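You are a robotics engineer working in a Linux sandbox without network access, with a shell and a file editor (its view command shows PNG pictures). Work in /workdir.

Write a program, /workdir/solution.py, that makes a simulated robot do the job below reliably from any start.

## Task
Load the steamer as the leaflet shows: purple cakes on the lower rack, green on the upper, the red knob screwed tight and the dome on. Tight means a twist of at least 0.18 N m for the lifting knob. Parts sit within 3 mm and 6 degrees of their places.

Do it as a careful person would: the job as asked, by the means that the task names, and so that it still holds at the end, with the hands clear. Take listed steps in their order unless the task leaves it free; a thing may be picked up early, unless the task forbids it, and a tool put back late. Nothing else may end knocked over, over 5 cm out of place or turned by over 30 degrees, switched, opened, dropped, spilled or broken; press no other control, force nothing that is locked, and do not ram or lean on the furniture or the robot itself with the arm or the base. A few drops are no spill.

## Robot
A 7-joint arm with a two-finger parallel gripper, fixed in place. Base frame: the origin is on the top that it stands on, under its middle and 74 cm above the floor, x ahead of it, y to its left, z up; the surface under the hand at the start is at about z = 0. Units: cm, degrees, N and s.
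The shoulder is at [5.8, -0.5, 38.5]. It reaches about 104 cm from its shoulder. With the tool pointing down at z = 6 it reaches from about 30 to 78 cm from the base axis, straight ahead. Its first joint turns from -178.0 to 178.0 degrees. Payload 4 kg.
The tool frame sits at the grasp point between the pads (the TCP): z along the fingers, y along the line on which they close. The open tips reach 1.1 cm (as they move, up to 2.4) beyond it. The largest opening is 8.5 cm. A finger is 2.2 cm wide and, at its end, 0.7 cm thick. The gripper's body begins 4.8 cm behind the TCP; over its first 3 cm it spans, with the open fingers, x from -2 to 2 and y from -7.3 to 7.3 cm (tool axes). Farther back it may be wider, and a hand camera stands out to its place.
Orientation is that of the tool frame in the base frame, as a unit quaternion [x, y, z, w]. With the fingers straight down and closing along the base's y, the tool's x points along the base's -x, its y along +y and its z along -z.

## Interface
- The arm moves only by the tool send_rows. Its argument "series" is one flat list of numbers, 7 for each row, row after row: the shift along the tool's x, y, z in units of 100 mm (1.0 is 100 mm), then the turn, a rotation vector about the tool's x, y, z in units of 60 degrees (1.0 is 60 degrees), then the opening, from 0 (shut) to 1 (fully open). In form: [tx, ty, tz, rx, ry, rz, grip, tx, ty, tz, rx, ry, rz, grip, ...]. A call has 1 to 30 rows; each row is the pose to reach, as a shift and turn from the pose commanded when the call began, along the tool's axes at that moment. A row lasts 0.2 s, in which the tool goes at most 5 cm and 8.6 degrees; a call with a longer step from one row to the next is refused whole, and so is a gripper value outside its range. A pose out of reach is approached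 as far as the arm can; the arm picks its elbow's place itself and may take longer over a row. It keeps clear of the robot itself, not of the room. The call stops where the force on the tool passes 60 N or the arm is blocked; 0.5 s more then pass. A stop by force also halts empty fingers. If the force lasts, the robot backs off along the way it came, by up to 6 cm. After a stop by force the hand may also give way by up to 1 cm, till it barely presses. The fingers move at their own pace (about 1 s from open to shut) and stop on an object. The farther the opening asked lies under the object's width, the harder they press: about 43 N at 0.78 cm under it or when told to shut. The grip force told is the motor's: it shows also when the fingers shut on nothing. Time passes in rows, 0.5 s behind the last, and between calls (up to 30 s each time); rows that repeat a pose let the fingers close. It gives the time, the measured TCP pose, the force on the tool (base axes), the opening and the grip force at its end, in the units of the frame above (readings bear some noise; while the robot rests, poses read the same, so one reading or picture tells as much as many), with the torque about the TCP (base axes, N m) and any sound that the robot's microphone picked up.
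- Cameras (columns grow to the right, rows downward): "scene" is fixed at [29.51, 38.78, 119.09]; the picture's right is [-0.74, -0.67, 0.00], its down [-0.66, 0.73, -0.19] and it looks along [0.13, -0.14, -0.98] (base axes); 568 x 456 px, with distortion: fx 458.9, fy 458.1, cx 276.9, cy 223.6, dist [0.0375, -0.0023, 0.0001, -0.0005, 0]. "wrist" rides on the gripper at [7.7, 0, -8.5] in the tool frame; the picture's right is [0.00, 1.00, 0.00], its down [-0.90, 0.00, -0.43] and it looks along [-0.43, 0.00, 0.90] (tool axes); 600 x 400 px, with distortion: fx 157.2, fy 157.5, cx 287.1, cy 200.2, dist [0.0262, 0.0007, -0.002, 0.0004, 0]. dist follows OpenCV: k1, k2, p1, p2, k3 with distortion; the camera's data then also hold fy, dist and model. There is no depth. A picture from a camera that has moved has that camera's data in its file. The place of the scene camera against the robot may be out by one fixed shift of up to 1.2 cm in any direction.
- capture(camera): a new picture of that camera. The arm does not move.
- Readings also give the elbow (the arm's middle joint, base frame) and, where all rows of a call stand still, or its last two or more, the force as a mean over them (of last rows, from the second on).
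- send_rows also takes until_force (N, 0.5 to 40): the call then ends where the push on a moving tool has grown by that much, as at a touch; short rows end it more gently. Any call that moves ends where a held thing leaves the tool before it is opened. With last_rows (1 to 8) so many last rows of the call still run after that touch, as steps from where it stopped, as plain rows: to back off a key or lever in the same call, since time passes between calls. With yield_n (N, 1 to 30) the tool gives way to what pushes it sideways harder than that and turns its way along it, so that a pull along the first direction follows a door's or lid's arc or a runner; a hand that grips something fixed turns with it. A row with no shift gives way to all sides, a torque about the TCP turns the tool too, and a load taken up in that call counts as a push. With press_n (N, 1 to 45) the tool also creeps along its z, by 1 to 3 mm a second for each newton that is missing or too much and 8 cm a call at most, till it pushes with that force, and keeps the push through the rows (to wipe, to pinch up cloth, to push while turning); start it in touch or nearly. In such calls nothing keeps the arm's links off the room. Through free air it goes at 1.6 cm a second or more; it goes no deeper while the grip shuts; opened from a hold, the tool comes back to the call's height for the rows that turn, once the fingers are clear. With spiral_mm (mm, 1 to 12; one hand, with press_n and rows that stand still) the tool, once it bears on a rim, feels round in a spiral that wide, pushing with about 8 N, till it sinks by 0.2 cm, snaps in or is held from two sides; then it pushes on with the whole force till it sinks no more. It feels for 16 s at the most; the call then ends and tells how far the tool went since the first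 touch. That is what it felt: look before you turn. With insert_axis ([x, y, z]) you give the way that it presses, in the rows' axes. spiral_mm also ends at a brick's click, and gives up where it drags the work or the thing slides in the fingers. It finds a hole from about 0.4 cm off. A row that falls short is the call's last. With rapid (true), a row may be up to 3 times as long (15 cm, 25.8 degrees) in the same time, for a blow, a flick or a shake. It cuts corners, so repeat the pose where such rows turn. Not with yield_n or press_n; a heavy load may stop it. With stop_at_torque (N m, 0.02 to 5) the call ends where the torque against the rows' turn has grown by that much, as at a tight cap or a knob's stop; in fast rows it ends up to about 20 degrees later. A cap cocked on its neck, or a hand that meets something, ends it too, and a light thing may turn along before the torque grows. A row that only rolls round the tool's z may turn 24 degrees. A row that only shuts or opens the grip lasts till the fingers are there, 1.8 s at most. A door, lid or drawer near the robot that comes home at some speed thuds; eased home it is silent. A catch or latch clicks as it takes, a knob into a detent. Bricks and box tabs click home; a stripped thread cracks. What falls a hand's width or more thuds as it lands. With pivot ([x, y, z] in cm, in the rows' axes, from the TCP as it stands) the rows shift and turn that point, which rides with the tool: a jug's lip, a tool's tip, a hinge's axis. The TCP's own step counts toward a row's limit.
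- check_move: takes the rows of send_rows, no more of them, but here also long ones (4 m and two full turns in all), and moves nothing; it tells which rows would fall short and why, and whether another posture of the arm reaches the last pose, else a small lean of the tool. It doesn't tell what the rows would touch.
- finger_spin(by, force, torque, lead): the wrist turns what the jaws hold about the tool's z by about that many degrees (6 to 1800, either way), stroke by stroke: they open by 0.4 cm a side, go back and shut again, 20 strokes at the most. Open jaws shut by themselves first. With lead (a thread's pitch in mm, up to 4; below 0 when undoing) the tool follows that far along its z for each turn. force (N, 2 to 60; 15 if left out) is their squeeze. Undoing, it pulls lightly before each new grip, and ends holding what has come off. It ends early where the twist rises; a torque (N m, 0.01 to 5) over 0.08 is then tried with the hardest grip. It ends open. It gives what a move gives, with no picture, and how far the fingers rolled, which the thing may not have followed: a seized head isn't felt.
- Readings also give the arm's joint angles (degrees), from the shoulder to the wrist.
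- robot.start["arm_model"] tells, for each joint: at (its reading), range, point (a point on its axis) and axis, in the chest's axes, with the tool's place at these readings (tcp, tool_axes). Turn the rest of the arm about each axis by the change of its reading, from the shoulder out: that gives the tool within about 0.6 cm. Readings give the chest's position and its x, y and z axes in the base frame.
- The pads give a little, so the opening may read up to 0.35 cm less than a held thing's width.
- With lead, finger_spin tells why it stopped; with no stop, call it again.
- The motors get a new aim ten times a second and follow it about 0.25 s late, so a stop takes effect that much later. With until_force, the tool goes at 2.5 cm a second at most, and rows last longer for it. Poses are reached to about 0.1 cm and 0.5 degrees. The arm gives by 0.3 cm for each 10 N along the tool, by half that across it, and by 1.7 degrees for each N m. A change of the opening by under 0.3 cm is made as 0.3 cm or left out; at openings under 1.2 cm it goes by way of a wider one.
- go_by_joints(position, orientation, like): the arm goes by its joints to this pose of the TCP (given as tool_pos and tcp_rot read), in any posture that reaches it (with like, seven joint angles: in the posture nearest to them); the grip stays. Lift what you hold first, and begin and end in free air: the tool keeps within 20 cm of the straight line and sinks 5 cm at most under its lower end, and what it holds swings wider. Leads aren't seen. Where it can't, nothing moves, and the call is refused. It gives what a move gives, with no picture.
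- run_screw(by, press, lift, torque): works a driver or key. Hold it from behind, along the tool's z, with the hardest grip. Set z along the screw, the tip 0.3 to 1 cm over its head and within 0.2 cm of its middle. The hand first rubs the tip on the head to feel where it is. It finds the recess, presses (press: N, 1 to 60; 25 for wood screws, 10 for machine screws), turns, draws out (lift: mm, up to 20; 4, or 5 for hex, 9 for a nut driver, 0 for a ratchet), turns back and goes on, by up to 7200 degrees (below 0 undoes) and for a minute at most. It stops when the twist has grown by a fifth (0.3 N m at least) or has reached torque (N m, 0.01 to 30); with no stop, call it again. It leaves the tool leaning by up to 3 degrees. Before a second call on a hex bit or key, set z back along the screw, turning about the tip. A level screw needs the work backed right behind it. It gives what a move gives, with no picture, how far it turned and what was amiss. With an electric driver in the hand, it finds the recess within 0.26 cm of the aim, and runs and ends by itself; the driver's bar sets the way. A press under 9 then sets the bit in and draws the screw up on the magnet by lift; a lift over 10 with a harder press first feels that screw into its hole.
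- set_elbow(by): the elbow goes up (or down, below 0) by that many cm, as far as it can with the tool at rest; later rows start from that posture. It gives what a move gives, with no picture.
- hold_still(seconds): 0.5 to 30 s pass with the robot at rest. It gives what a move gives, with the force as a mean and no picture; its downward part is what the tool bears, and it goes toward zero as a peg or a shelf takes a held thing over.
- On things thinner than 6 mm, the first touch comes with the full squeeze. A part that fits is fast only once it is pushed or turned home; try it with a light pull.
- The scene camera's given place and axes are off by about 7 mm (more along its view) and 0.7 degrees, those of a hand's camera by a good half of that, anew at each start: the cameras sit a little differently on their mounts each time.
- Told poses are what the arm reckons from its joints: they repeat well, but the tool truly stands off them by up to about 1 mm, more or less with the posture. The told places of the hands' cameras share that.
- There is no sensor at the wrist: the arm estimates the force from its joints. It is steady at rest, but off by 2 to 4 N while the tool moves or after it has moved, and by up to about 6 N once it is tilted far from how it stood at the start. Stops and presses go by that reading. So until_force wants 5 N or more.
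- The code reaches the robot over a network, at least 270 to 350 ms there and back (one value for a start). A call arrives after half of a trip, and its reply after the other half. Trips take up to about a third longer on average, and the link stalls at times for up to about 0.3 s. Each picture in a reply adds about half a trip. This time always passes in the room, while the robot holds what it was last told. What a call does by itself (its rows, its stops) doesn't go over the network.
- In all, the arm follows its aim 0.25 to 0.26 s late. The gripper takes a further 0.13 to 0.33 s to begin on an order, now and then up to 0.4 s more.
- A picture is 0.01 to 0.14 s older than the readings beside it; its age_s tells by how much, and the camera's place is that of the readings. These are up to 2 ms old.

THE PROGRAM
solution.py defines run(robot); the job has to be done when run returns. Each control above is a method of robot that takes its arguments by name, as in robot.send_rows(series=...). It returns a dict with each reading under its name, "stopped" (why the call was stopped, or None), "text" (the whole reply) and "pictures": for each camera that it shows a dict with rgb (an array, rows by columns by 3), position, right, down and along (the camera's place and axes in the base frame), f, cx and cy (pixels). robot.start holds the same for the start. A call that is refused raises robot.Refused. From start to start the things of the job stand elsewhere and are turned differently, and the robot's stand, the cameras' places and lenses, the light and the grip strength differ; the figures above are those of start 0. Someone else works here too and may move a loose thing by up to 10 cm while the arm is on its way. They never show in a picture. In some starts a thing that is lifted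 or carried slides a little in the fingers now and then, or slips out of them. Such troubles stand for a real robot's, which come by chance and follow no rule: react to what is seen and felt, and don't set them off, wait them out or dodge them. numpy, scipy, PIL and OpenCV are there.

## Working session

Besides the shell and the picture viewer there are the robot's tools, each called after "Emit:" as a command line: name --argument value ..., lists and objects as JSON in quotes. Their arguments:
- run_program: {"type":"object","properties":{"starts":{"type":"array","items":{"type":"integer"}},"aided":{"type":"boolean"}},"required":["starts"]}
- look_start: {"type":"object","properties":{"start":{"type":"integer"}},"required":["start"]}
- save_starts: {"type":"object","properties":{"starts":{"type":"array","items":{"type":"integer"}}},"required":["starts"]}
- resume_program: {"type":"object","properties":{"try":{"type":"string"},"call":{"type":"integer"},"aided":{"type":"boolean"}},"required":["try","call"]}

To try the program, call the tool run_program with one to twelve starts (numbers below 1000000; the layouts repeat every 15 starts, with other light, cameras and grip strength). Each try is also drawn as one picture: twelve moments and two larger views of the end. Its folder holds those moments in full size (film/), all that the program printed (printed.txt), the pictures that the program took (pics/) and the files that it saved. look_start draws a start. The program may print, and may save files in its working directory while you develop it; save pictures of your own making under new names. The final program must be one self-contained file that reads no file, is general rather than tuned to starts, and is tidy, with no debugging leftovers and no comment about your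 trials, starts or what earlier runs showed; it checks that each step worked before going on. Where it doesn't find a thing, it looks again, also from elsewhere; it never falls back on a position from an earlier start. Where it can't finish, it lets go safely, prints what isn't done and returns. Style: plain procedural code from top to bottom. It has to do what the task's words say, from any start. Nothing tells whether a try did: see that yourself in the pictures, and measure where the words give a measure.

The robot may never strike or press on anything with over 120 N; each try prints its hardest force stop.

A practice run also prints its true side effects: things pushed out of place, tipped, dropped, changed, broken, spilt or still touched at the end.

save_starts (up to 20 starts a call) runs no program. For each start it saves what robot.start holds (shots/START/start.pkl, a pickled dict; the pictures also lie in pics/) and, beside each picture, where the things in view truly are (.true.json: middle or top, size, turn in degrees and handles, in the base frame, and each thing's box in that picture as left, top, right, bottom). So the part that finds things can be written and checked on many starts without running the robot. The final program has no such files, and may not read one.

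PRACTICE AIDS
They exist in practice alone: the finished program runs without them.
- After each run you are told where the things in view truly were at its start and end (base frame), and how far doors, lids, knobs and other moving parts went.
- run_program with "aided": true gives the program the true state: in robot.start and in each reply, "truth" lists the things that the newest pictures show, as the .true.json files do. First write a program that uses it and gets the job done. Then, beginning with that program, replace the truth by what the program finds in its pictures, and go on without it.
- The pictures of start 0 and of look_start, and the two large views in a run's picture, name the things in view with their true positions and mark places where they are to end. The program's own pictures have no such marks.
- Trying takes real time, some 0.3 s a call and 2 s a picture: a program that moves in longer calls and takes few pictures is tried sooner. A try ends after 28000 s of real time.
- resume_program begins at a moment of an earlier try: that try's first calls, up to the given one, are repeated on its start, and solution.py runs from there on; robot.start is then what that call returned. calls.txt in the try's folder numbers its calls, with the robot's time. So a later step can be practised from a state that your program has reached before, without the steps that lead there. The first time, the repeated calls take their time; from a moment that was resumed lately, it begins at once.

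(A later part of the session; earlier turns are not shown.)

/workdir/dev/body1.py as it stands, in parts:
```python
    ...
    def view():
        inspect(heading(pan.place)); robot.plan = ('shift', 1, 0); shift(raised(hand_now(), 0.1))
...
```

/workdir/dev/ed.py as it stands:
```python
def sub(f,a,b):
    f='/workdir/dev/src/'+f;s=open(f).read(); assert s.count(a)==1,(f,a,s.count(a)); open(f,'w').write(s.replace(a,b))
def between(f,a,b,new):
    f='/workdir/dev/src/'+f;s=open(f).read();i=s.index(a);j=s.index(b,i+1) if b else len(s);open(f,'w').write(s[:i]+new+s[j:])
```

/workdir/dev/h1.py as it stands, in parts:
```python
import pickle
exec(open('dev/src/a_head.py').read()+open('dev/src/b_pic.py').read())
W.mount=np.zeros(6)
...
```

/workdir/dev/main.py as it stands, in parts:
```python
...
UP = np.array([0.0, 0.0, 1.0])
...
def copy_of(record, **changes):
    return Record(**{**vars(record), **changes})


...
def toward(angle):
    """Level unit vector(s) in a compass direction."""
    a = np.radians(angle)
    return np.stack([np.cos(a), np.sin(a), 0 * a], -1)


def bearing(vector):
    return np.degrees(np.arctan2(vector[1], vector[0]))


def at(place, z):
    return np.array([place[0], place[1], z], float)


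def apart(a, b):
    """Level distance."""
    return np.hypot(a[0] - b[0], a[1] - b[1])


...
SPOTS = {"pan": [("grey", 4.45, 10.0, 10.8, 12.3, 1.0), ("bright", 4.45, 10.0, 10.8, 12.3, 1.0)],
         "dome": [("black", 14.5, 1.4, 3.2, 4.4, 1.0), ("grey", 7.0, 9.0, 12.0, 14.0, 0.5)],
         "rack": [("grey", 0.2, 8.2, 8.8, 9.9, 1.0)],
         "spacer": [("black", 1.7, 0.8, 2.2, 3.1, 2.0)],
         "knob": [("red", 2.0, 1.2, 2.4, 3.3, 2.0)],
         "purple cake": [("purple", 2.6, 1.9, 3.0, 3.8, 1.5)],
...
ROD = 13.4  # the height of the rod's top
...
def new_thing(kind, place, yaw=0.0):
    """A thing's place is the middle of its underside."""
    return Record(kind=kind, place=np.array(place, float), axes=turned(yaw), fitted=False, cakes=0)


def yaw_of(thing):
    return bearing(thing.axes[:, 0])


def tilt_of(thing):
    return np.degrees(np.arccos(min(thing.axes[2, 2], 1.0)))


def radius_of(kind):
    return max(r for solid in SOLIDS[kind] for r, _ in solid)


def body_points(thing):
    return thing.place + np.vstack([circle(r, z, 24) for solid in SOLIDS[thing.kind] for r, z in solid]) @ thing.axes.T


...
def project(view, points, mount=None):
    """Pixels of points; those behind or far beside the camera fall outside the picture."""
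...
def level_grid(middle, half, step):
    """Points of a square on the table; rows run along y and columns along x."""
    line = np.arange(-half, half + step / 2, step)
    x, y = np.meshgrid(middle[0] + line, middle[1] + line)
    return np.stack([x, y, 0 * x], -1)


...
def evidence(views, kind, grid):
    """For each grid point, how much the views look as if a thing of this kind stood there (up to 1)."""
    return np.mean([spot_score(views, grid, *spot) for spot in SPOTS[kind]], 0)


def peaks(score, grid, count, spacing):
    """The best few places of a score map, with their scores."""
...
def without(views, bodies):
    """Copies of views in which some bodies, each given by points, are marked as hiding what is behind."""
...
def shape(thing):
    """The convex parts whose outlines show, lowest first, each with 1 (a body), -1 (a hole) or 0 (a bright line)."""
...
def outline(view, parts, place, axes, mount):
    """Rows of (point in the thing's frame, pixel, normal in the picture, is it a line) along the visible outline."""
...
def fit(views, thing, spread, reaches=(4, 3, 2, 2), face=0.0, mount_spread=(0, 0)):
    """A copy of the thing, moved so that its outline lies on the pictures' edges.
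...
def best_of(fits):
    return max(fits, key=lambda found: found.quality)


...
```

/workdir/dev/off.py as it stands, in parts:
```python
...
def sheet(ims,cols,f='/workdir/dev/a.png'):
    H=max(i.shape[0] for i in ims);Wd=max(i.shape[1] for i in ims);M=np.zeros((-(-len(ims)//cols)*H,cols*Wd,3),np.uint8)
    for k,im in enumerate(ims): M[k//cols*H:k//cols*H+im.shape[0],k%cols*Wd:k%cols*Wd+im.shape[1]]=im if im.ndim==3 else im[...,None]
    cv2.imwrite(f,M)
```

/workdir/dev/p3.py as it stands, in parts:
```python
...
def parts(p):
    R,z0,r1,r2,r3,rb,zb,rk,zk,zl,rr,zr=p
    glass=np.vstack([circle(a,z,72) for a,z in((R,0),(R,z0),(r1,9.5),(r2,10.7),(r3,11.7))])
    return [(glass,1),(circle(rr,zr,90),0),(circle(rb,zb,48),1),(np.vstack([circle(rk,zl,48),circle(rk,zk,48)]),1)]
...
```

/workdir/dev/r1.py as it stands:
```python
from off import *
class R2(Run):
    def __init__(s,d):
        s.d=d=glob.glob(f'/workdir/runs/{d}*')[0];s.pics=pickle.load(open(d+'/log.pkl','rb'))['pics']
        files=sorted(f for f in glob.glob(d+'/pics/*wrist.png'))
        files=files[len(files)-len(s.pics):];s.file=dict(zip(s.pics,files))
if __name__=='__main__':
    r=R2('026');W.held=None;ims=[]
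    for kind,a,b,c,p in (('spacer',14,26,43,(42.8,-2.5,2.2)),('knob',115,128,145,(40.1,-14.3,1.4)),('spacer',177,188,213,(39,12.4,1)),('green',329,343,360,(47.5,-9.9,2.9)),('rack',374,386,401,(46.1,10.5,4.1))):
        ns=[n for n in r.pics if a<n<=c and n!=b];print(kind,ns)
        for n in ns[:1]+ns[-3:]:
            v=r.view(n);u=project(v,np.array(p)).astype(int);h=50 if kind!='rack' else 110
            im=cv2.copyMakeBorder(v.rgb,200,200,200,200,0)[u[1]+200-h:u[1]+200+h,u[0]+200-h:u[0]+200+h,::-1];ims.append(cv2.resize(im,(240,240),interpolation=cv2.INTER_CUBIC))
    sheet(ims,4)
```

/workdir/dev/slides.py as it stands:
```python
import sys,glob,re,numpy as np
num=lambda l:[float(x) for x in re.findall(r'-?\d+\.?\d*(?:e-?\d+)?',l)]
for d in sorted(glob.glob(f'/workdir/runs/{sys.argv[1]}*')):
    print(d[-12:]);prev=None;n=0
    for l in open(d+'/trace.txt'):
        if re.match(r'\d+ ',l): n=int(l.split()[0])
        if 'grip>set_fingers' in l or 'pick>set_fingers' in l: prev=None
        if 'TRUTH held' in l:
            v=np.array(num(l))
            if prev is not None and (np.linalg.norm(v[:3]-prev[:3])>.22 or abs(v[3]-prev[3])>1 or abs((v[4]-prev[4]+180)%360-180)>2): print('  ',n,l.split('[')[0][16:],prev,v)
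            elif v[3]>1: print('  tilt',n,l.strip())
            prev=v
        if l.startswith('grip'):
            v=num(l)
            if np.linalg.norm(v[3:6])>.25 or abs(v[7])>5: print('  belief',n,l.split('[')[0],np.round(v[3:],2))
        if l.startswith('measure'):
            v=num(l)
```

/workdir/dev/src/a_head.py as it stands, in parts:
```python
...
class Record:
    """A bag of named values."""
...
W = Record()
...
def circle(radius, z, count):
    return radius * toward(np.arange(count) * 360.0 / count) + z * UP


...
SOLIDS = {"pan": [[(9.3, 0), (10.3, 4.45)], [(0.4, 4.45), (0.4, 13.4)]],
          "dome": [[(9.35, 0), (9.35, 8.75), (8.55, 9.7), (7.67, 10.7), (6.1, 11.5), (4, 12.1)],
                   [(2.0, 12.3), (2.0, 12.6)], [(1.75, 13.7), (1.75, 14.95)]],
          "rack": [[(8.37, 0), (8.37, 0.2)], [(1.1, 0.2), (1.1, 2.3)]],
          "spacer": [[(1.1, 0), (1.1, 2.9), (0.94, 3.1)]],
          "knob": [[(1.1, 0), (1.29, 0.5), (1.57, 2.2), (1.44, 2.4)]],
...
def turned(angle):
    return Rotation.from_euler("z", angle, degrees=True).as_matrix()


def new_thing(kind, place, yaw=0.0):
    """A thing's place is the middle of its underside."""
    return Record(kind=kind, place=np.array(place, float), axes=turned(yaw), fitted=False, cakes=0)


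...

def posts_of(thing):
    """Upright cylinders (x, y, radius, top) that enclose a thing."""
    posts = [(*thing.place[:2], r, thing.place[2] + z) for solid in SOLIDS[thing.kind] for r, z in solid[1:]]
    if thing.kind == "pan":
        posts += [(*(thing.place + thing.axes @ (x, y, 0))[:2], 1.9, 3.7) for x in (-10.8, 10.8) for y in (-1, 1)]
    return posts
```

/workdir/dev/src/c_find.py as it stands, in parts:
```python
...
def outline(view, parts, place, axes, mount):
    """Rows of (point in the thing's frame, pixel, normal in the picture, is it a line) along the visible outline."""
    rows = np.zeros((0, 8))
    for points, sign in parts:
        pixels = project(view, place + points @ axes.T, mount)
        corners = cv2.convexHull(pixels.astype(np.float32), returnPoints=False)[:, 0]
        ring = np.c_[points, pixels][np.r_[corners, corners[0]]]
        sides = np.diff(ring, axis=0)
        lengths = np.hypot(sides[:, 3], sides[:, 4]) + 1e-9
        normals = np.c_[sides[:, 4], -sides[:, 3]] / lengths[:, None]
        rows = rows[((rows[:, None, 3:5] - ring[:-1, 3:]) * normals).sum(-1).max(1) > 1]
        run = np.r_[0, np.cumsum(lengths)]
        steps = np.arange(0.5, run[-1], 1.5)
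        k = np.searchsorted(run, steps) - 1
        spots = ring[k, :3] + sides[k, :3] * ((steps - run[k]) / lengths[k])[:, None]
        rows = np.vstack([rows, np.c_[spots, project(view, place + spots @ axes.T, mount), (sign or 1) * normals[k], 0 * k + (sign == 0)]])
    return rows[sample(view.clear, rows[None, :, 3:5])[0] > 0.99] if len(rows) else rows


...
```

```bash
cd /workdir; grep -c "left the tool" runs/*/trace.txt | grep -v ":0"; grep -h "left the tool" runs/0[12]*/trace.txt | cut -c1-200; python3 dev/slides.py 023 | tail -40; cat runs/023_start21/calls.txt | sed -n 78,86p | cut -c1-300
```

```text
runs/023_start21/trace.txt:1
83 persist>persist>load_spacer>slide_on_rod>feel_for_hole 2 {'press_n': 6, 'spiral_mm': 2} t173 [ 32.02 -37.    10.78 -55.03   0.15] [-48  44  12 106 -16  32  14] F [0.6, 0.5, -0.2] 1.64 0.1 ['stopped
/023_start27
/023_start28
  belief 129 grip purple cake  [-0.11  0.04 -0.41  0.4  -0.12  0.84]
  belief 202 grip purple cake  [-0.13 -0.01 -0.01  0.52 -5.36  0.88]
  belief 321 grip green cake  [ 0.04 -0.    0.04  0.81  7.01  0.8 ]
  belief 390 grip green cake  [-0.02  0.03 -0.48  1.24 -2.33  0.78]
/023_start29
  belief 199 grip purple cake  [-0.19  0.06  0.17  0.85 -0.7   0.91]
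  belief 232 grip purple cake  [-0.3   0.03  0.21  1.46 -0.87  0.91]
   329 steaming rack  [-1.00e-02 -1.10e-01  1.92e+00  0.00e+00 -7.60e+01] [ 2.00e-02 -1.30e-01  1.88e+00  1.00e+00 -6.80e+01]
  belief 329 grip rack  [-0.02  0.04 -0.03  1.32  8.51  0.81]
/023_start30
  belief 93 grip rack  [-0.02  0.02  0.06  0.42 -7.03  0.9 ]
  belief 213 grip purple cake  [-0.1  -0.04  0.23  0.52  1.52  0.9 ]
  belief 483 grip knob  [-0.17 -0.05  0.27  0.13  0.    0.8 ]
/023_start31
  belief 226 grip purple cake  [-0.23 -0.02  0.18  1.06 -0.42  0.92]
/023_start32
  belief 162 grip purple cake  [-0.24 -0.01  0.1   0.9   0.21  0.83]
  belief 250 grip purple cake  [-0.29 -0.03  0.26  2.63 -0.64  0.83]
  belief 336 grip rack  [ 0.01 -0.04  0.05  0.72  6.26  0.85]
/023_start33
  belief 171 grip purple cake  [-0.24  0.    0.11  0.85  0.1   0.89]
  belief 210 grip purple cake  [-0.3  -0.03  0.13  2.46 -0.94  0.93]
  belief 228 grip purple cake  [-0.17 -0.06  0.18  1.12 -0.2   0.89]
/023_start34
  belief 145 grip purple cake  [-0.19  0.06  0.19  0.8  -4.2   0.92]
  belief 235 grip purple cake  [-0.39  0.03  0.4   0.49 -0.32  0.78]
/023_start35
   100 steaming rack  [ 4.00e-02 -1.40e-01  1.94e+00  1.00e+00 -1.45e+02] [ 2.60e-01 -6.00e-02  2.02e+00  0.00e+00 -1.59e+02]
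  belief 100 grip rack  [  0.22   0.     0.04   0.25 -14.22   0.68]
  belief 120 grip purple cake  [-0.2   0.05  0.22  0.99  1.22  0.91]
   170 purple cake cup  [-6.0e-02 -5.0e-02  1.6e+00  0.0e+00 -6.8e+01] [-0.00e+00 -1.00e-02  1.49e+00  0.00e+00 -7.30e+01]
  belief 170 grip purple cake  [-0.19  0.01  0.06  0.48 -5.55  0.93]
/023_start37
  belief 214 grip purple cake  [-0.11  0.01  0.44  2.57 -0.01  0.88]
   273 spacer tube  [-9.00e-02 -6.00e-02  2.07e+00  0.00e+00  1.03e+02] [-9.00e-02 -8.00e-02  2.06e+00  0.00e+00  1.09e+02]
  belief 334 grip green cake  [-0.04  0.04 -0.04  1.61 -5.49  0.9 ]
  belief 352 grip green cake  [-0.33 -0.02  0.04  0.99 -2.61  0.44]
  belief 356 grip green cake  [-0.47 -0.03  0.15  1.38 -1.75  0.4 ]
78 160.5 s send_rows
79 160.8 s capture
80 162.6 s send_rows
81 165.8 s send_rows
82 167.4 s send_rows
83 172.7 s send_rows
84 173.1 s capture
85 174.7 s send_rows
86 178.5 s send_rows
```

```bash
cd /workdir/dev; cp -r src src_before_recover; cat > e1.py <<'EOF'
from ed import *
sub('a_head.py','''    return Record(kind=kind, place=np.array(place, float), axes=turned(yaw), fitted=False, cakes=0)''',
'''    return Record(kind=kind, place=np.array(place, float), axes=turned(yaw), fitted=False, cakes=0, seat=None)''')
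between('a_head.py','def posts_of',None,'''def posts_of(thing):
    """Upright cylinders (x, y, radius, top) that enclose a thing."""
    posts = [(*thing.place[:2], r, thing.place[2] + z) for solid in SOLIDS[thing.kind] for r, z in solid[1:]]
    if thing.kind == "pan":
        rim = [(x, y, 0.85, 4.45) for x, y, _ in thing.place + circle(9.5, 0, 60)]
        handles = [(*(thing.place + thing.axes @ (x, y, 0))[:2], 1.9, 3.7) for x in (-10.8, 10.8) for y in (-1, 1)]
        return [(*thing.place[:2], 9.5, 0.7)] + posts[1:] + rim + handles
    return posts


''')
sub('c_find.py','''    rows = np.zeros((0, 8))
    for points, sign in parts:
''','''    rows = np.zeros((0, 8))
    for points, sign in parts if (view.origin - place) @ axes[:, 2] > 0 else parts[::-1]:
''')
EOF
python3 e1.py
cat > t_fall.py <<'EOF'
from r1 import *
import time
r=R2('026');W.held=None
KIND={'spacer':'spacer','knob':'knob','green':'green cake','purple':'purple cake','rack':'rack','dome':'dome','pan':'pan'}
H={'spacer':3.1,'knob':2.4,'green cake':3.8,'purple cake':3.8,'rack':2.3,'dome':14.95,'pan':13.4}
P=open(r.d+'/printed.txt').read();print(P)
for n,p in r.pics.items(): print(n,end=' ')
v=r.view(18)
for t in v.truth: print(t['name'],t['centre'],t['tilt'],t['yaw'])
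EOF
python3 t_fall.py
```

```text
SHOT spacer 14 26 43 ('spacer tube', [42.8, -2.5, 2.2], 'tilt', 0, 'yaw', -151.0)
SHOT purple cake 61 73 93 ('purple cake cup', [32.4, 9.6, 1.9], 'tilt', 0, 'yaw', -140.0)
SHOT knob 115 128 145 ('lifting knob', [40.1, -14.3, 1.4], 'tilt', 69, 'yaw', 84.0)
SHOT spacer 177 188 213 ('spacer tube', [39.0, 12.4, 1.0], 'tilt', 90, 'yaw', 12.0)
SHOT green cake 274 287 309 ('green cake cup', [20.9, -33.4, 1.9], 'tilt', 0, 'yaw', 47.0)
SHOT green cake 329 343 360 ('green cake cup', [47.5, -9.9, 2.9], 'tilt', 88, 'yaw', 146.0)
SHOT rack 374 386 401 ('steaming rack', [46.1, 10.5, 4.1], 'tilt', 22, 'yaw', -147.0)

5 18 21 25 26 32 36 43 51 65 68 72 73 78 85 93 99 119 122 127 128 134 139 145 153 180 183 187 188 196 203 213 242 252 263 278 281 286 287 293 300 309 318 333 336 342 343 349 354 360 366 378 381 385 386 393 396 401 spacer tube [42.8, -2.5, 2.2] 0 -151.0
steaming rack [56.7, 20.0, 1.2] 0 -135.0
purple cake cup [24.2, -3.3, 1.9] 0 -136.0
purple cake cup [26.2, -18.1, 1.9] 0 -102.0
purple cake cup [75.1, 27.8, 1.9] 0 -102.0
purple cake cup [33.4, 10.6, 1.9] 0 -142.0
purple cake cup [14.2, -24.0, 1.9] 0 36.0
spacer tube [38.5, 15.6, 1.6] 0 -3.0
steaming rack [71.0, 7.7, 1.2] 0 -135.0
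green cake cup [67.9, 38.3, 1.9] 0 -68.0
green cake cup [87.1, 12.2, 1.9] 0 -51.0
green cake cup [14.7, -5.9, 1.9] 0 -23.0
green cake cup [20.9, -33.4, 1.9] 0 47.0
green cake cup [41.6, 37.1, 1.9] 0 22.0
glass dome [38.2, -27.6, 7.6] 0 -135.0
lifting knob [32.3, -14.8, 1.2] 0 -37.0
```

```bash
cd /workdir/dev; cat > src/f_loose.py <<'EOF'
# ---------------------------------------------------------------- fallen things

def likeliest_place(views, thing, half):
    """The place near a thing, at any height, where the views look most as if one of its kind stood there."""
    found = []
    for z in np.arange(-1.5, ROD, 0.75):
        grid = level_grid(thing.place, half, 0.4) + z * UP
        score = evidence(views, thing.kind, grid) * (1 - 0.01 * np.linalg.norm(grid - at(thing.place, 0), axis=-1))
        found += peaks(score, grid, 1, radius_of(thing.kind))
    return max(found, key=lambda peak: peak[1])


def fit_any_way(views, thing):
    """The best of the fits that begin with the thing tipped over by various angles to all sides."""
    small, middle = radius_of(thing.kind) < 3, SPOTS[thing.kind][0][1]
    guesses = []
    for tilt in (0, 25, 70, 105, 180) if small else (0, 15):
        for side in range(0, 360, 30) if tilt % 180 else [0]:
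            axes = Rotation.from_rotvec(tilt * toward(side), degrees=True).as_matrix() @ turned(yaw_of(thing))
            guesses.append(copy_of(thing, place=thing.place + middle * (UP - axes[:, 2]), axes=axes))
    spread = (1, 1, 1, 15, 15, 15)
    rough = sorted((fit(views, guess, spread, (8, 5, 3)) for guess in guesses), key=lambda found: -found.quality)
    return best_of(fit(views, guess, spread) for guess in rough[:5])


EOF
cat > t_fall.py <<'EOF'
from r1 import *
import time
r=R2('026');W.held=None
KIND={'spacer':'spacer','knob':'knob','green':'green cake','purple':'purple cake','rack':'rack','dome':'dome','pan':'pan'}
H={'spacer':3.1,'knob':2.4,'green cake':3.8,'purple cake':3.8,'rack':2.3,'dome':14.95,'pan':4.45}
def kind(t): return next((v for k,v in KIND.items() if k in t['name']),None)
cases=[('spacer',(18,21,25),(32,36,43),(42.8,-2.5,2.2)),('purple cake',(65,68,72),(78,85,93),(32.4,9.6,1.9)),('knob',(119,122,127),(134,139,145),(40.1,-14.3,1.4)),
('spacer',(180,183,187),(196,203,213),(39,12.4,1)),('green cake',(278,281,286),(293,300,309),(20.9,-33.4,1.9)),('green cake',(333,336,342),(349,354,360),(47.5,-9.9,2.9)),('rack',(378,381,385),(393,396,401),(46.1,10.5,4.1))]
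ims=[]
for k,A,B,c in cases:
    VA=[r.view(n) for n in A];VB=[r.view(n) for n in B]
    T={(t['name'],*t['centre']):t for v in VA+VB for t in v.truth if kind(t)}.values()
    me=min((t for t in T if kind(t)==k),key=lambda t:apart(t['centre'],c))
    others=[new_thing(kind(t),np.array(t['centre'])-[0,0,H[kind(t)]/2]) for t in T if apart(t['centre'],c)>0.5 and kind(t) not in('pan','rack')]
    known=[body_points(o) for o in others]
    th=new_thing(k,at(np.array(c)+[5,-4,0],0),me['yaw']+5)
    t0=time.time();p,s=likeliest_place(without(VA,known),th,24);th.place=p
    p2,s2=likeliest_place(without(VA+VB,known),th,4);th.place=p2;t1=time.time()
    f=fit_any_way(without(VB,known),th)
    print(k,c,'tilt',me['tilt'],me['yaw'],'coarse',p,round(s,2),'fine',p2,round(s2,2),'\n   fit mid',f.place+f.axes[:,2]*H[k]/2,'tilt %.0f dir %.0f q %.2f'%(tilt_of(f),bearing(f.axes[:,2]),f.quality),'t %.1f %.1f'%(t1-t0,time.time()-t1))
    for v in VB:
        u=project(v,np.array(c)).astype(int);h=40 if k!='rack' else 110;z=240/(2*h)
        im=cv2.copyMakeBorder(v.rgb,200,200,200,200,0)[u[1]+200-h:u[1]+200+h,u[0]+200-h:u[0]+200+h,::-1];im=cv2.resize(im,(240,240),interpolation=cv2.INTER_CUBIC).copy()
        for row in outline(v,shape(f),f.place,f.axes,W.mount): cv2.circle(im,tuple(((row[3:5]-u+h+0.5)*z).astype(int)),1,(0,255,255),-1)
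        ims.append(im)
sheet(ims,6)
EOF
python3 t_fall.py
```

```text
spacer (42.8, -2.5, 2.2) tilt 0 -151.0 coarse [42.88 -2.54 -1.5 ] 0.7 fine [42.95 -2.56 -0.75] 0.73 
   fit mid [42.83 -2.47  2.15] tilt 0 dir -147 q 0.95 t 0.3 0.7
purple cake (32.4, 9.6, 1.9) tilt 0 -140.0 coarse [32.39  9.73 -0.75] 0.78 fine [32.41  9.72  0.  ] 0.84 
   fit mid [32.4   9.66  1.88] tilt 1 dir 164 q 0.89 t 0.3 1.0
knob (40.1, -14.3, 1.4) tilt 69 84.0 coarse [ 40.28 -14.25  -0.75] 0.91 fine [ 40.24 -14.22  -0.75] 0.97 
   fit mid [ 40.08 -14.21   1.28] tilt 68 dir -16 q 0.65 t 0.3 0.7
spacer (39, 12.4, 1) tilt 90 12.0 coarse [39.18 12.39 -1.5 ] 0.75 fine [39.17 12.75 -0.75] 0.78 
   fit mid [39.01 12.49  0.91] tilt 90 dir 101 q 0.96 t 0.3 0.7
green cake (20.9, -33.4, 1.9) tilt 0 47.0 coarse [ 20.92 -33.5    0.  ] 0.92 fine [ 20.9  -33.39   0.  ] 0.99 
   fit mid [ 20.91 -33.35   1.95] tilt 1 dir 132 q 0.83 t 0.3 1.0
green cake (47.5, -9.9, 2.9) tilt 88 146.0 coarse [47.86 -9.37  0.75] 0.58 fine [47.83 -9.41  0.  ] 0.67 
   fit mid [47.57 -9.86  2.82] tilt 93 dir 59 q 0.71 t 0.3 1.0
rack (46.1, 10.5, 4.1) tilt 22 -147.0 coarse [47.8  -2.85  9.75] 0.49 fine [51.63  0.39 12.75] 0.12 
   fit mid [51.84  0.17 13.92] tilt 15 dir -59 q 0.13 t 0.5 2.3
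```

View /workdir/dev/a.png

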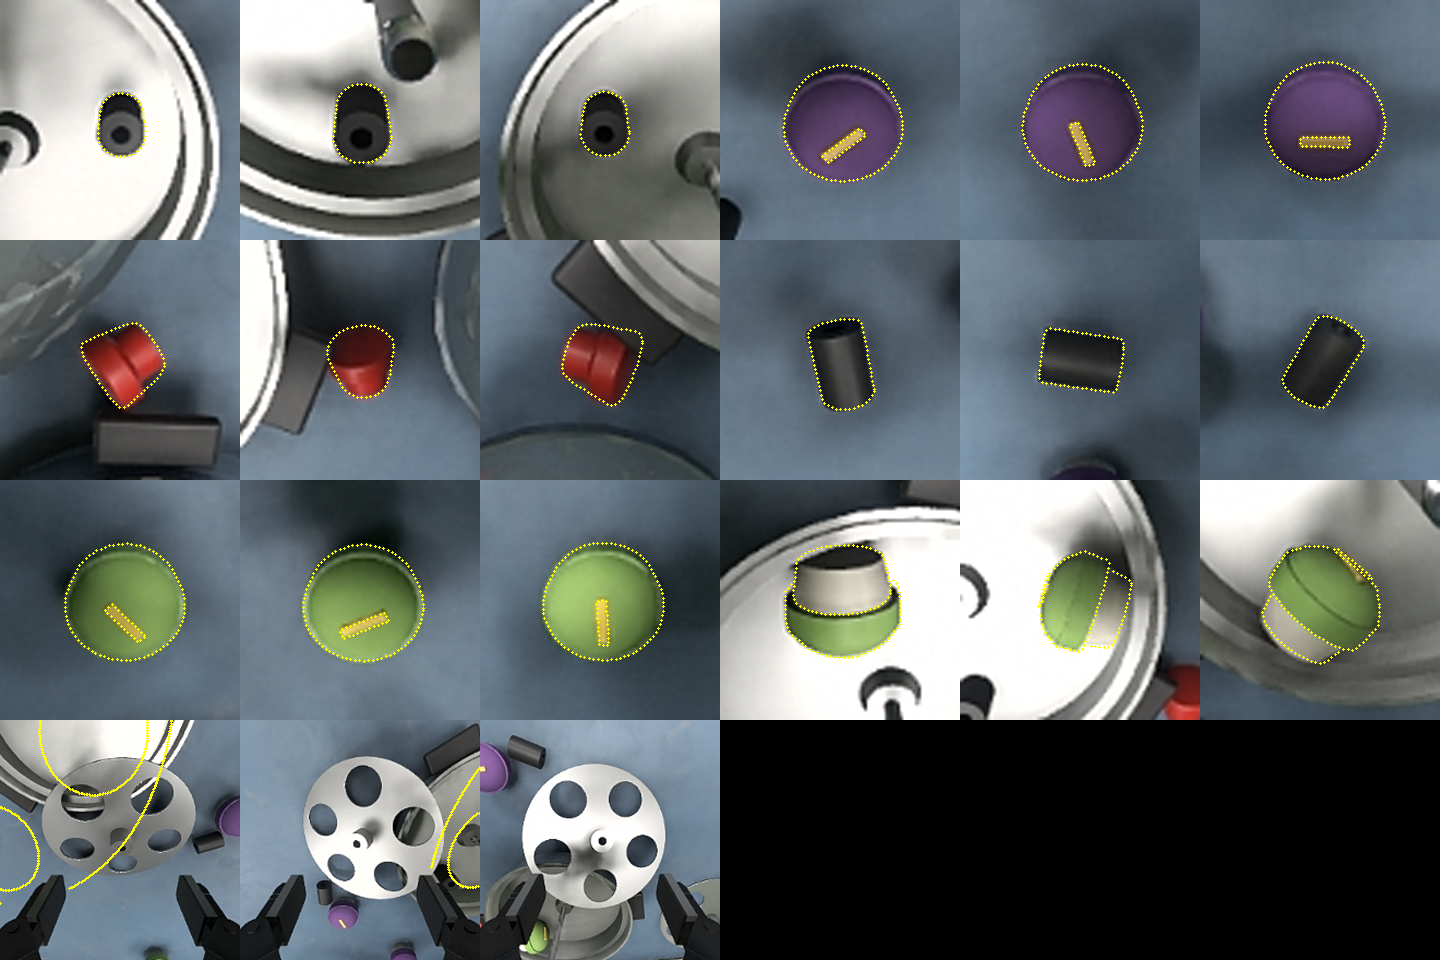

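```bash
cd /workdir/dev; sed -i "s/and kind(t) not in('pan','rack')\]/and (k=='rack' or kind(t) not in('pan','rack'))]/" t_fall.py; sed -i "s/f=fit_any_way(without(VB,known),th)/f=fit_any_way(without(VB,known if k!='rack' else []),th)/; s/^for k,A,B,c in cases:/for k,A,B,c in cases[-1:]:/" t_fall.py; python3 t_fall.py
```

```text
rack (46.1, 10.5, 4.1) tilt 22 -147.0 coarse [47.8  -2.84  9.75] 0.49 fine [51.64  0.39 12.75] 0.12 
   fit mid [51.85  0.17 13.92] tilt 15 dir -59 q 0.13 t 0.6 2.5
```

```bash
cd /workdir/dev; cat >> t_fall.py <<'EOF'
for t in T: print(t['name'],t['centre'])
print([ (o.kind,o.place) for o in others if o.kind in('pan','rack')])
V=without(VA,known)
sheet([(v.rgb[:,:,::-1]*(0.4+0.6*v.clear[...,None])).astype(np.uint8) for v in V]+[(255*v.colours['grey']*v.clear).astype(np.uint8) for v in V],3)
EOF
python3 t_fall.py
```

```text
rack (46.1, 10.5, 4.1) tilt 22 -147.0 coarse [47.8  -2.84  9.75] 0.49 fine [51.64  0.39 12.75] 0.12 
   fit mid [51.85  0.17 13.92] tilt 15 dir -59 q 0.13 t 0.5 2.4
spacer tube [42.8, -2.5, 2.2]
steaming rack [46.1, 10.5, 4.1]
purple cake cup [24.2, -3.3, 1.9]
purple cake cup [26.2, -18.1, 1.9]
purple cake cup [75.1, 27.8, 1.9]
purple cake cup [32.4, 9.6, 1.9]
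purple cake cup [14.2, -24.0, 1.9]
spacer tube [34.9, 13.2, 1.0]
steaming rack [71.0, 7.7, 1.2]
green cake cup [67.9, 38.3, 1.9]
green cake cup [87.1, 12.2, 1.9]
green cake cup [21.2, -54.7, 2.3]
green cake cup [47.5, -9.9, 2.9]
green cake cup [41.6, 37.1, 1.9]
glass dome [38.2, -27.6, 7.6]
lifting knob [40.1, -14.3, 1.4]
[('rack', array([71.  ,  7.7 ,  0.05]))]
```

View /workdir/dev/a.png

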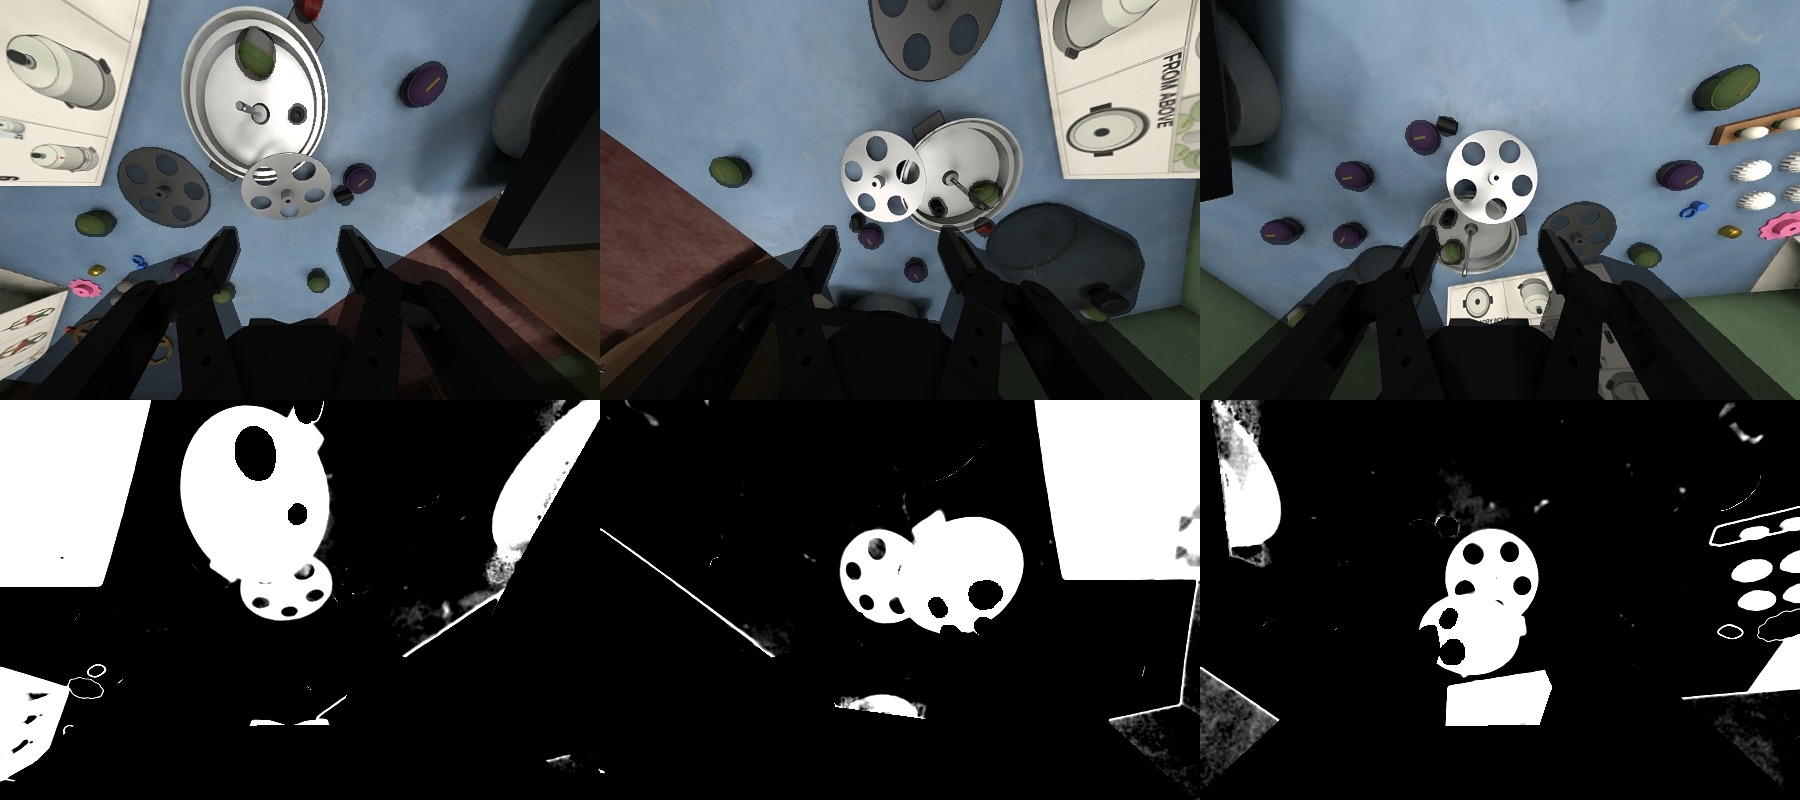

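```bash
cd /workdir/dev; grep -m1 "^pan" ../runs/023_start27/trace.txt; P=$(grep -m1 "^pan" ../runs/023_start27/trace.txt | python3 -c "import re,sys;x=re.findall(r'-?\d+\.\d*',sys.stdin.read());print(x[0]+','+x[1])"); sed -i "s/^    known=\[body_points(o) for o in others\]/    known=[body_points(o) for o in others+[new_thing('pan',($P,0))]*(k=='rack')]/" t_fall.py; sed -i '$d' t_fall.py; sed -i '$d' t_fall.py; sed -i '$d' t_fall.py; sed -i '$d' t_fall.py; python3 t_fall.py
```

```text
pan 4 [48.8  -3.46  0.  ] -135.427680814191 0.8079268292682927
rack (46.1, 10.5, 4.1) tilt 22 -147.0 coarse [46.14  9.58  3.75] 0.65 fine [43.35  5.87  9.75] 0.23 
   fit mid [43.2   6.08 11.03] tilt 16 dir 121 q 0.12 t 0.5 1.7
```

```bash
cd /workdir/dev; sed -i "s/^for k,A,B,c in cases\[-1:\]:/for k,A,B,c in cases:/; s/p2,s2=likeliest_place(without(VA+VB,known),th,4);th.place=p2;/p2,s2=p,s;/; s/f=fit_any_way(without(VB,known if k!='rack' else \[\]),th)/f=fit_any_way(VA+VB,th)/" t_fall.py; python3 t_fall.py;  sed -i "s/f=fit_any_way(VA+VB,th)/f=fit_any_way(VB,th)/" t_fall.py; python3 t_fall.py
```

```text
spacer (42.8, -2.5, 2.2) tilt 0 -151.0 coarse [42.88 -2.54 -1.5 ] 0.7 fine [42.88 -2.54 -1.5 ] 0.7 
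   fit mid [42.83 -2.47  2.17] tilt 0 dir -118 q 0.97 t 0.2 1.2
purple cake (32.4, 9.6, 1.9) tilt 0 -140.0 coarse [32.39  9.73 -0.75] 0.78 fine [32.39  9.73 -0.75] 0.78 
   fit mid [32.4   9.67  1.85] tilt 1 dir 160 q 0.88 t 0.2 1.8
knob (40.1, -14.3, 1.4) tilt 69 84.0 coarse [ 40.28 -14.25  -0.75] 0.91 fine [ 40.28 -14.25  -0.75] 0.91 
   fit mid [ 40.09 -14.23   1.29] tilt 69 dir -16 q 0.66 t 0.2 1.3
spacer (39, 12.4, 1) tilt 90 12.0 coarse [39.18 12.39 -1.5 ] 0.75 fine [39.18 12.39 -1.5 ] 0.75 
   fit mid [39.  12.5  0.9] tilt 90 dir 101 q 0.97 t 0.2 1.3
green cake (20.9, -33.4, 1.9) tilt 0 47.0 coarse [ 20.92 -33.5    0.  ] 0.92 fine [ 20.92 -33.5    0.  ] 0.92 
   fit mid [ 20.93 -33.36   1.96] tilt 1 dir 107 q 0.84 t 0.2 1.8
green cake (47.5, -9.9, 2.9) tilt 88 146.0 coarse [47.86 -9.37  0.75] 0.58 fine [47.86 -9.37  0.75] 0.58 
   fit mid [47.56 -9.87  2.82] tilt 93 dir 59 q 0.73 t 0.2 1.8
rack (46.1, 10.5, 4.1) tilt 22 -147.0 coarse [46.14  9.58  3.75] 0.65 fine [46.14  9.58  3.75] 0.65 
   fit mid [46.06 10.54  4.12] tilt 22 dir 96 q 0.90 t 0.3 2.5
spacer (42.8, -2.5, 2.2) tilt 0 -151.0 coarse [42.88 -2.54 -1.5 ] 0.7 fine [42.88 -2.54 -1.5 ] 0.7 
   fit mid [42.83 -2.48  2.14] tilt 0 dir -120 q 0.94 t 0.2 0.7
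purple cake (32.4, 9.6, 1.9) tilt 0 -140.0 coarse [32.39  9.73 -0.75] 0.78 fine [32.39  9.73 -0.75] 0.78 
   fit mid [32.4   9.66  1.88] tilt 1 dir 164 q 0.89 t 0.2 1.0
knob (40.1, -14.3, 1.4) tilt 69 84.0 coarse [ 40.28 -14.25  -0.75] 0.91 fine [ 40.28 -14.25  -0.75] 0.91 
   fit mid [ 40.08 -14.2    1.28] tilt 69 dir -16 q 0.66 t 0.2 0.7
spacer (39, 12.4, 1) tilt 90 12.0 coarse [39.18 12.39 -1.5 ] 0.75 fine [39.18 12.39 -1.5 ] 0.75 
   fit mid [39.   12.49  0.91] tilt 90 dir 101 q 0.94 t 0.2 0.7
green cake (20.9, -33.4, 1.9) tilt 0 47.0 coarse [ 20.92 -33.5    0.  ] 0.92 fine [ 20.92 -33.5    0.  ] 0.92 
   fit mid [ 20.91 -33.35   1.95] tilt 1 dir 129 q 0.84 t 0.2 1.0
green cake (47.5, -9.9, 2.9) tilt 88 146.0 coarse [47.86 -9.37  0.75] 0.58 fine [47.86 -9.37  0.75] 0.58 
   fit mid [47.57 -9.86  2.81] tilt 93 dir 59 q 0.71 t 0.2 1.0
rack (46.1, 10.5, 4.1) tilt 22 -147.0 coarse [46.14  9.58  3.75] 0.65 fine [46.14  9.58  3.75] 0.65 
   fit mid [46.06 10.54  4.12] tilt 22 dir 96 q 0.92 t 0.3 1.5
```

```bash
cd /workdir/dev; for f in ../runs/02[13]_*/trace.txt; do awk '/^STEP/{s=$3} /^inspect rack/{if(s=="load_rack")printf "%.2f ", $NF}' $f; echo -n "| "; done; echo; grep -h "^dome seated" ../runs/02[13]_*/trace.txt | awk '{printf "%.2f ", $NF}'; echo;  grep -h "^measure dome" ../runs/02[13]_*/trace.txt | awk '{printf "%.2f ", $NF}'; echo; grep -h "^knob seated" ../runs/02[13]_*/trace.txt | awk '{printf "%.2f ", $NF}'; echo; grep -h "^spacer dark" ../runs/02[13]_*/trace.txt | awk '{printf "%.2f ", $NF}'
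```

```text
| | | | | | | | | | | | | 0.62 0.72 0.84 | 0.57 0.75 0.87 | 0.63 0.71 0.87 | 0.58 0.72 0.87 0.86 | 0.53 0.64 0.84 | 0.63 0.79 0.85 | 0.54 0.56 0.83 | 0.52 0.72 0.86 | 0.51 0.73 0.83 | 0.37 0.63 0.80 | 0.64 0.69 0.86 | 
0.57 0.54 0.45 0.56 0.57 0.58 0.54 0.47 0.53 0.53 0.57 0.61 0.51 0.62 0.58 0.60 0.53 0.59 0.58 0.57 0.55 
0.75 0.79 0.78 0.81 0.80 0.80 0.81 0.27 0.18 0.21 0.18 0.25 0.68 0.77 0.80 0.77 0.78 0.81 0.79 0.83 0.79 0.86 0.84 0.80 0.77 0.83 0.78 0.80 
0.95 0.95 0.96 0.96 0.96 0.96 0.95 0.96 0.96 0.96 0.96 0.95 0.96 0.96 0.95 0.95 0.95 0.96 0.95 0.95 0.95 0.96 
0.93 0.78 0.81 0.83 0.96 0.88 0.99 0.92 1.00 0.81 0.99 0.84 0.78 0.77 0.90 0.73 0.98 0.96 0.81 0.68 0.99 0.84 0.96 0.94 0.77 0.91 0.91 0.99 0.79 1.00 0.84 0.78 0.57 0.95 0.65 0.77 0.74 0.96 0.84 0.84 0.77 0.90 0.80 0.61 0.60 1.00 0.94 
```

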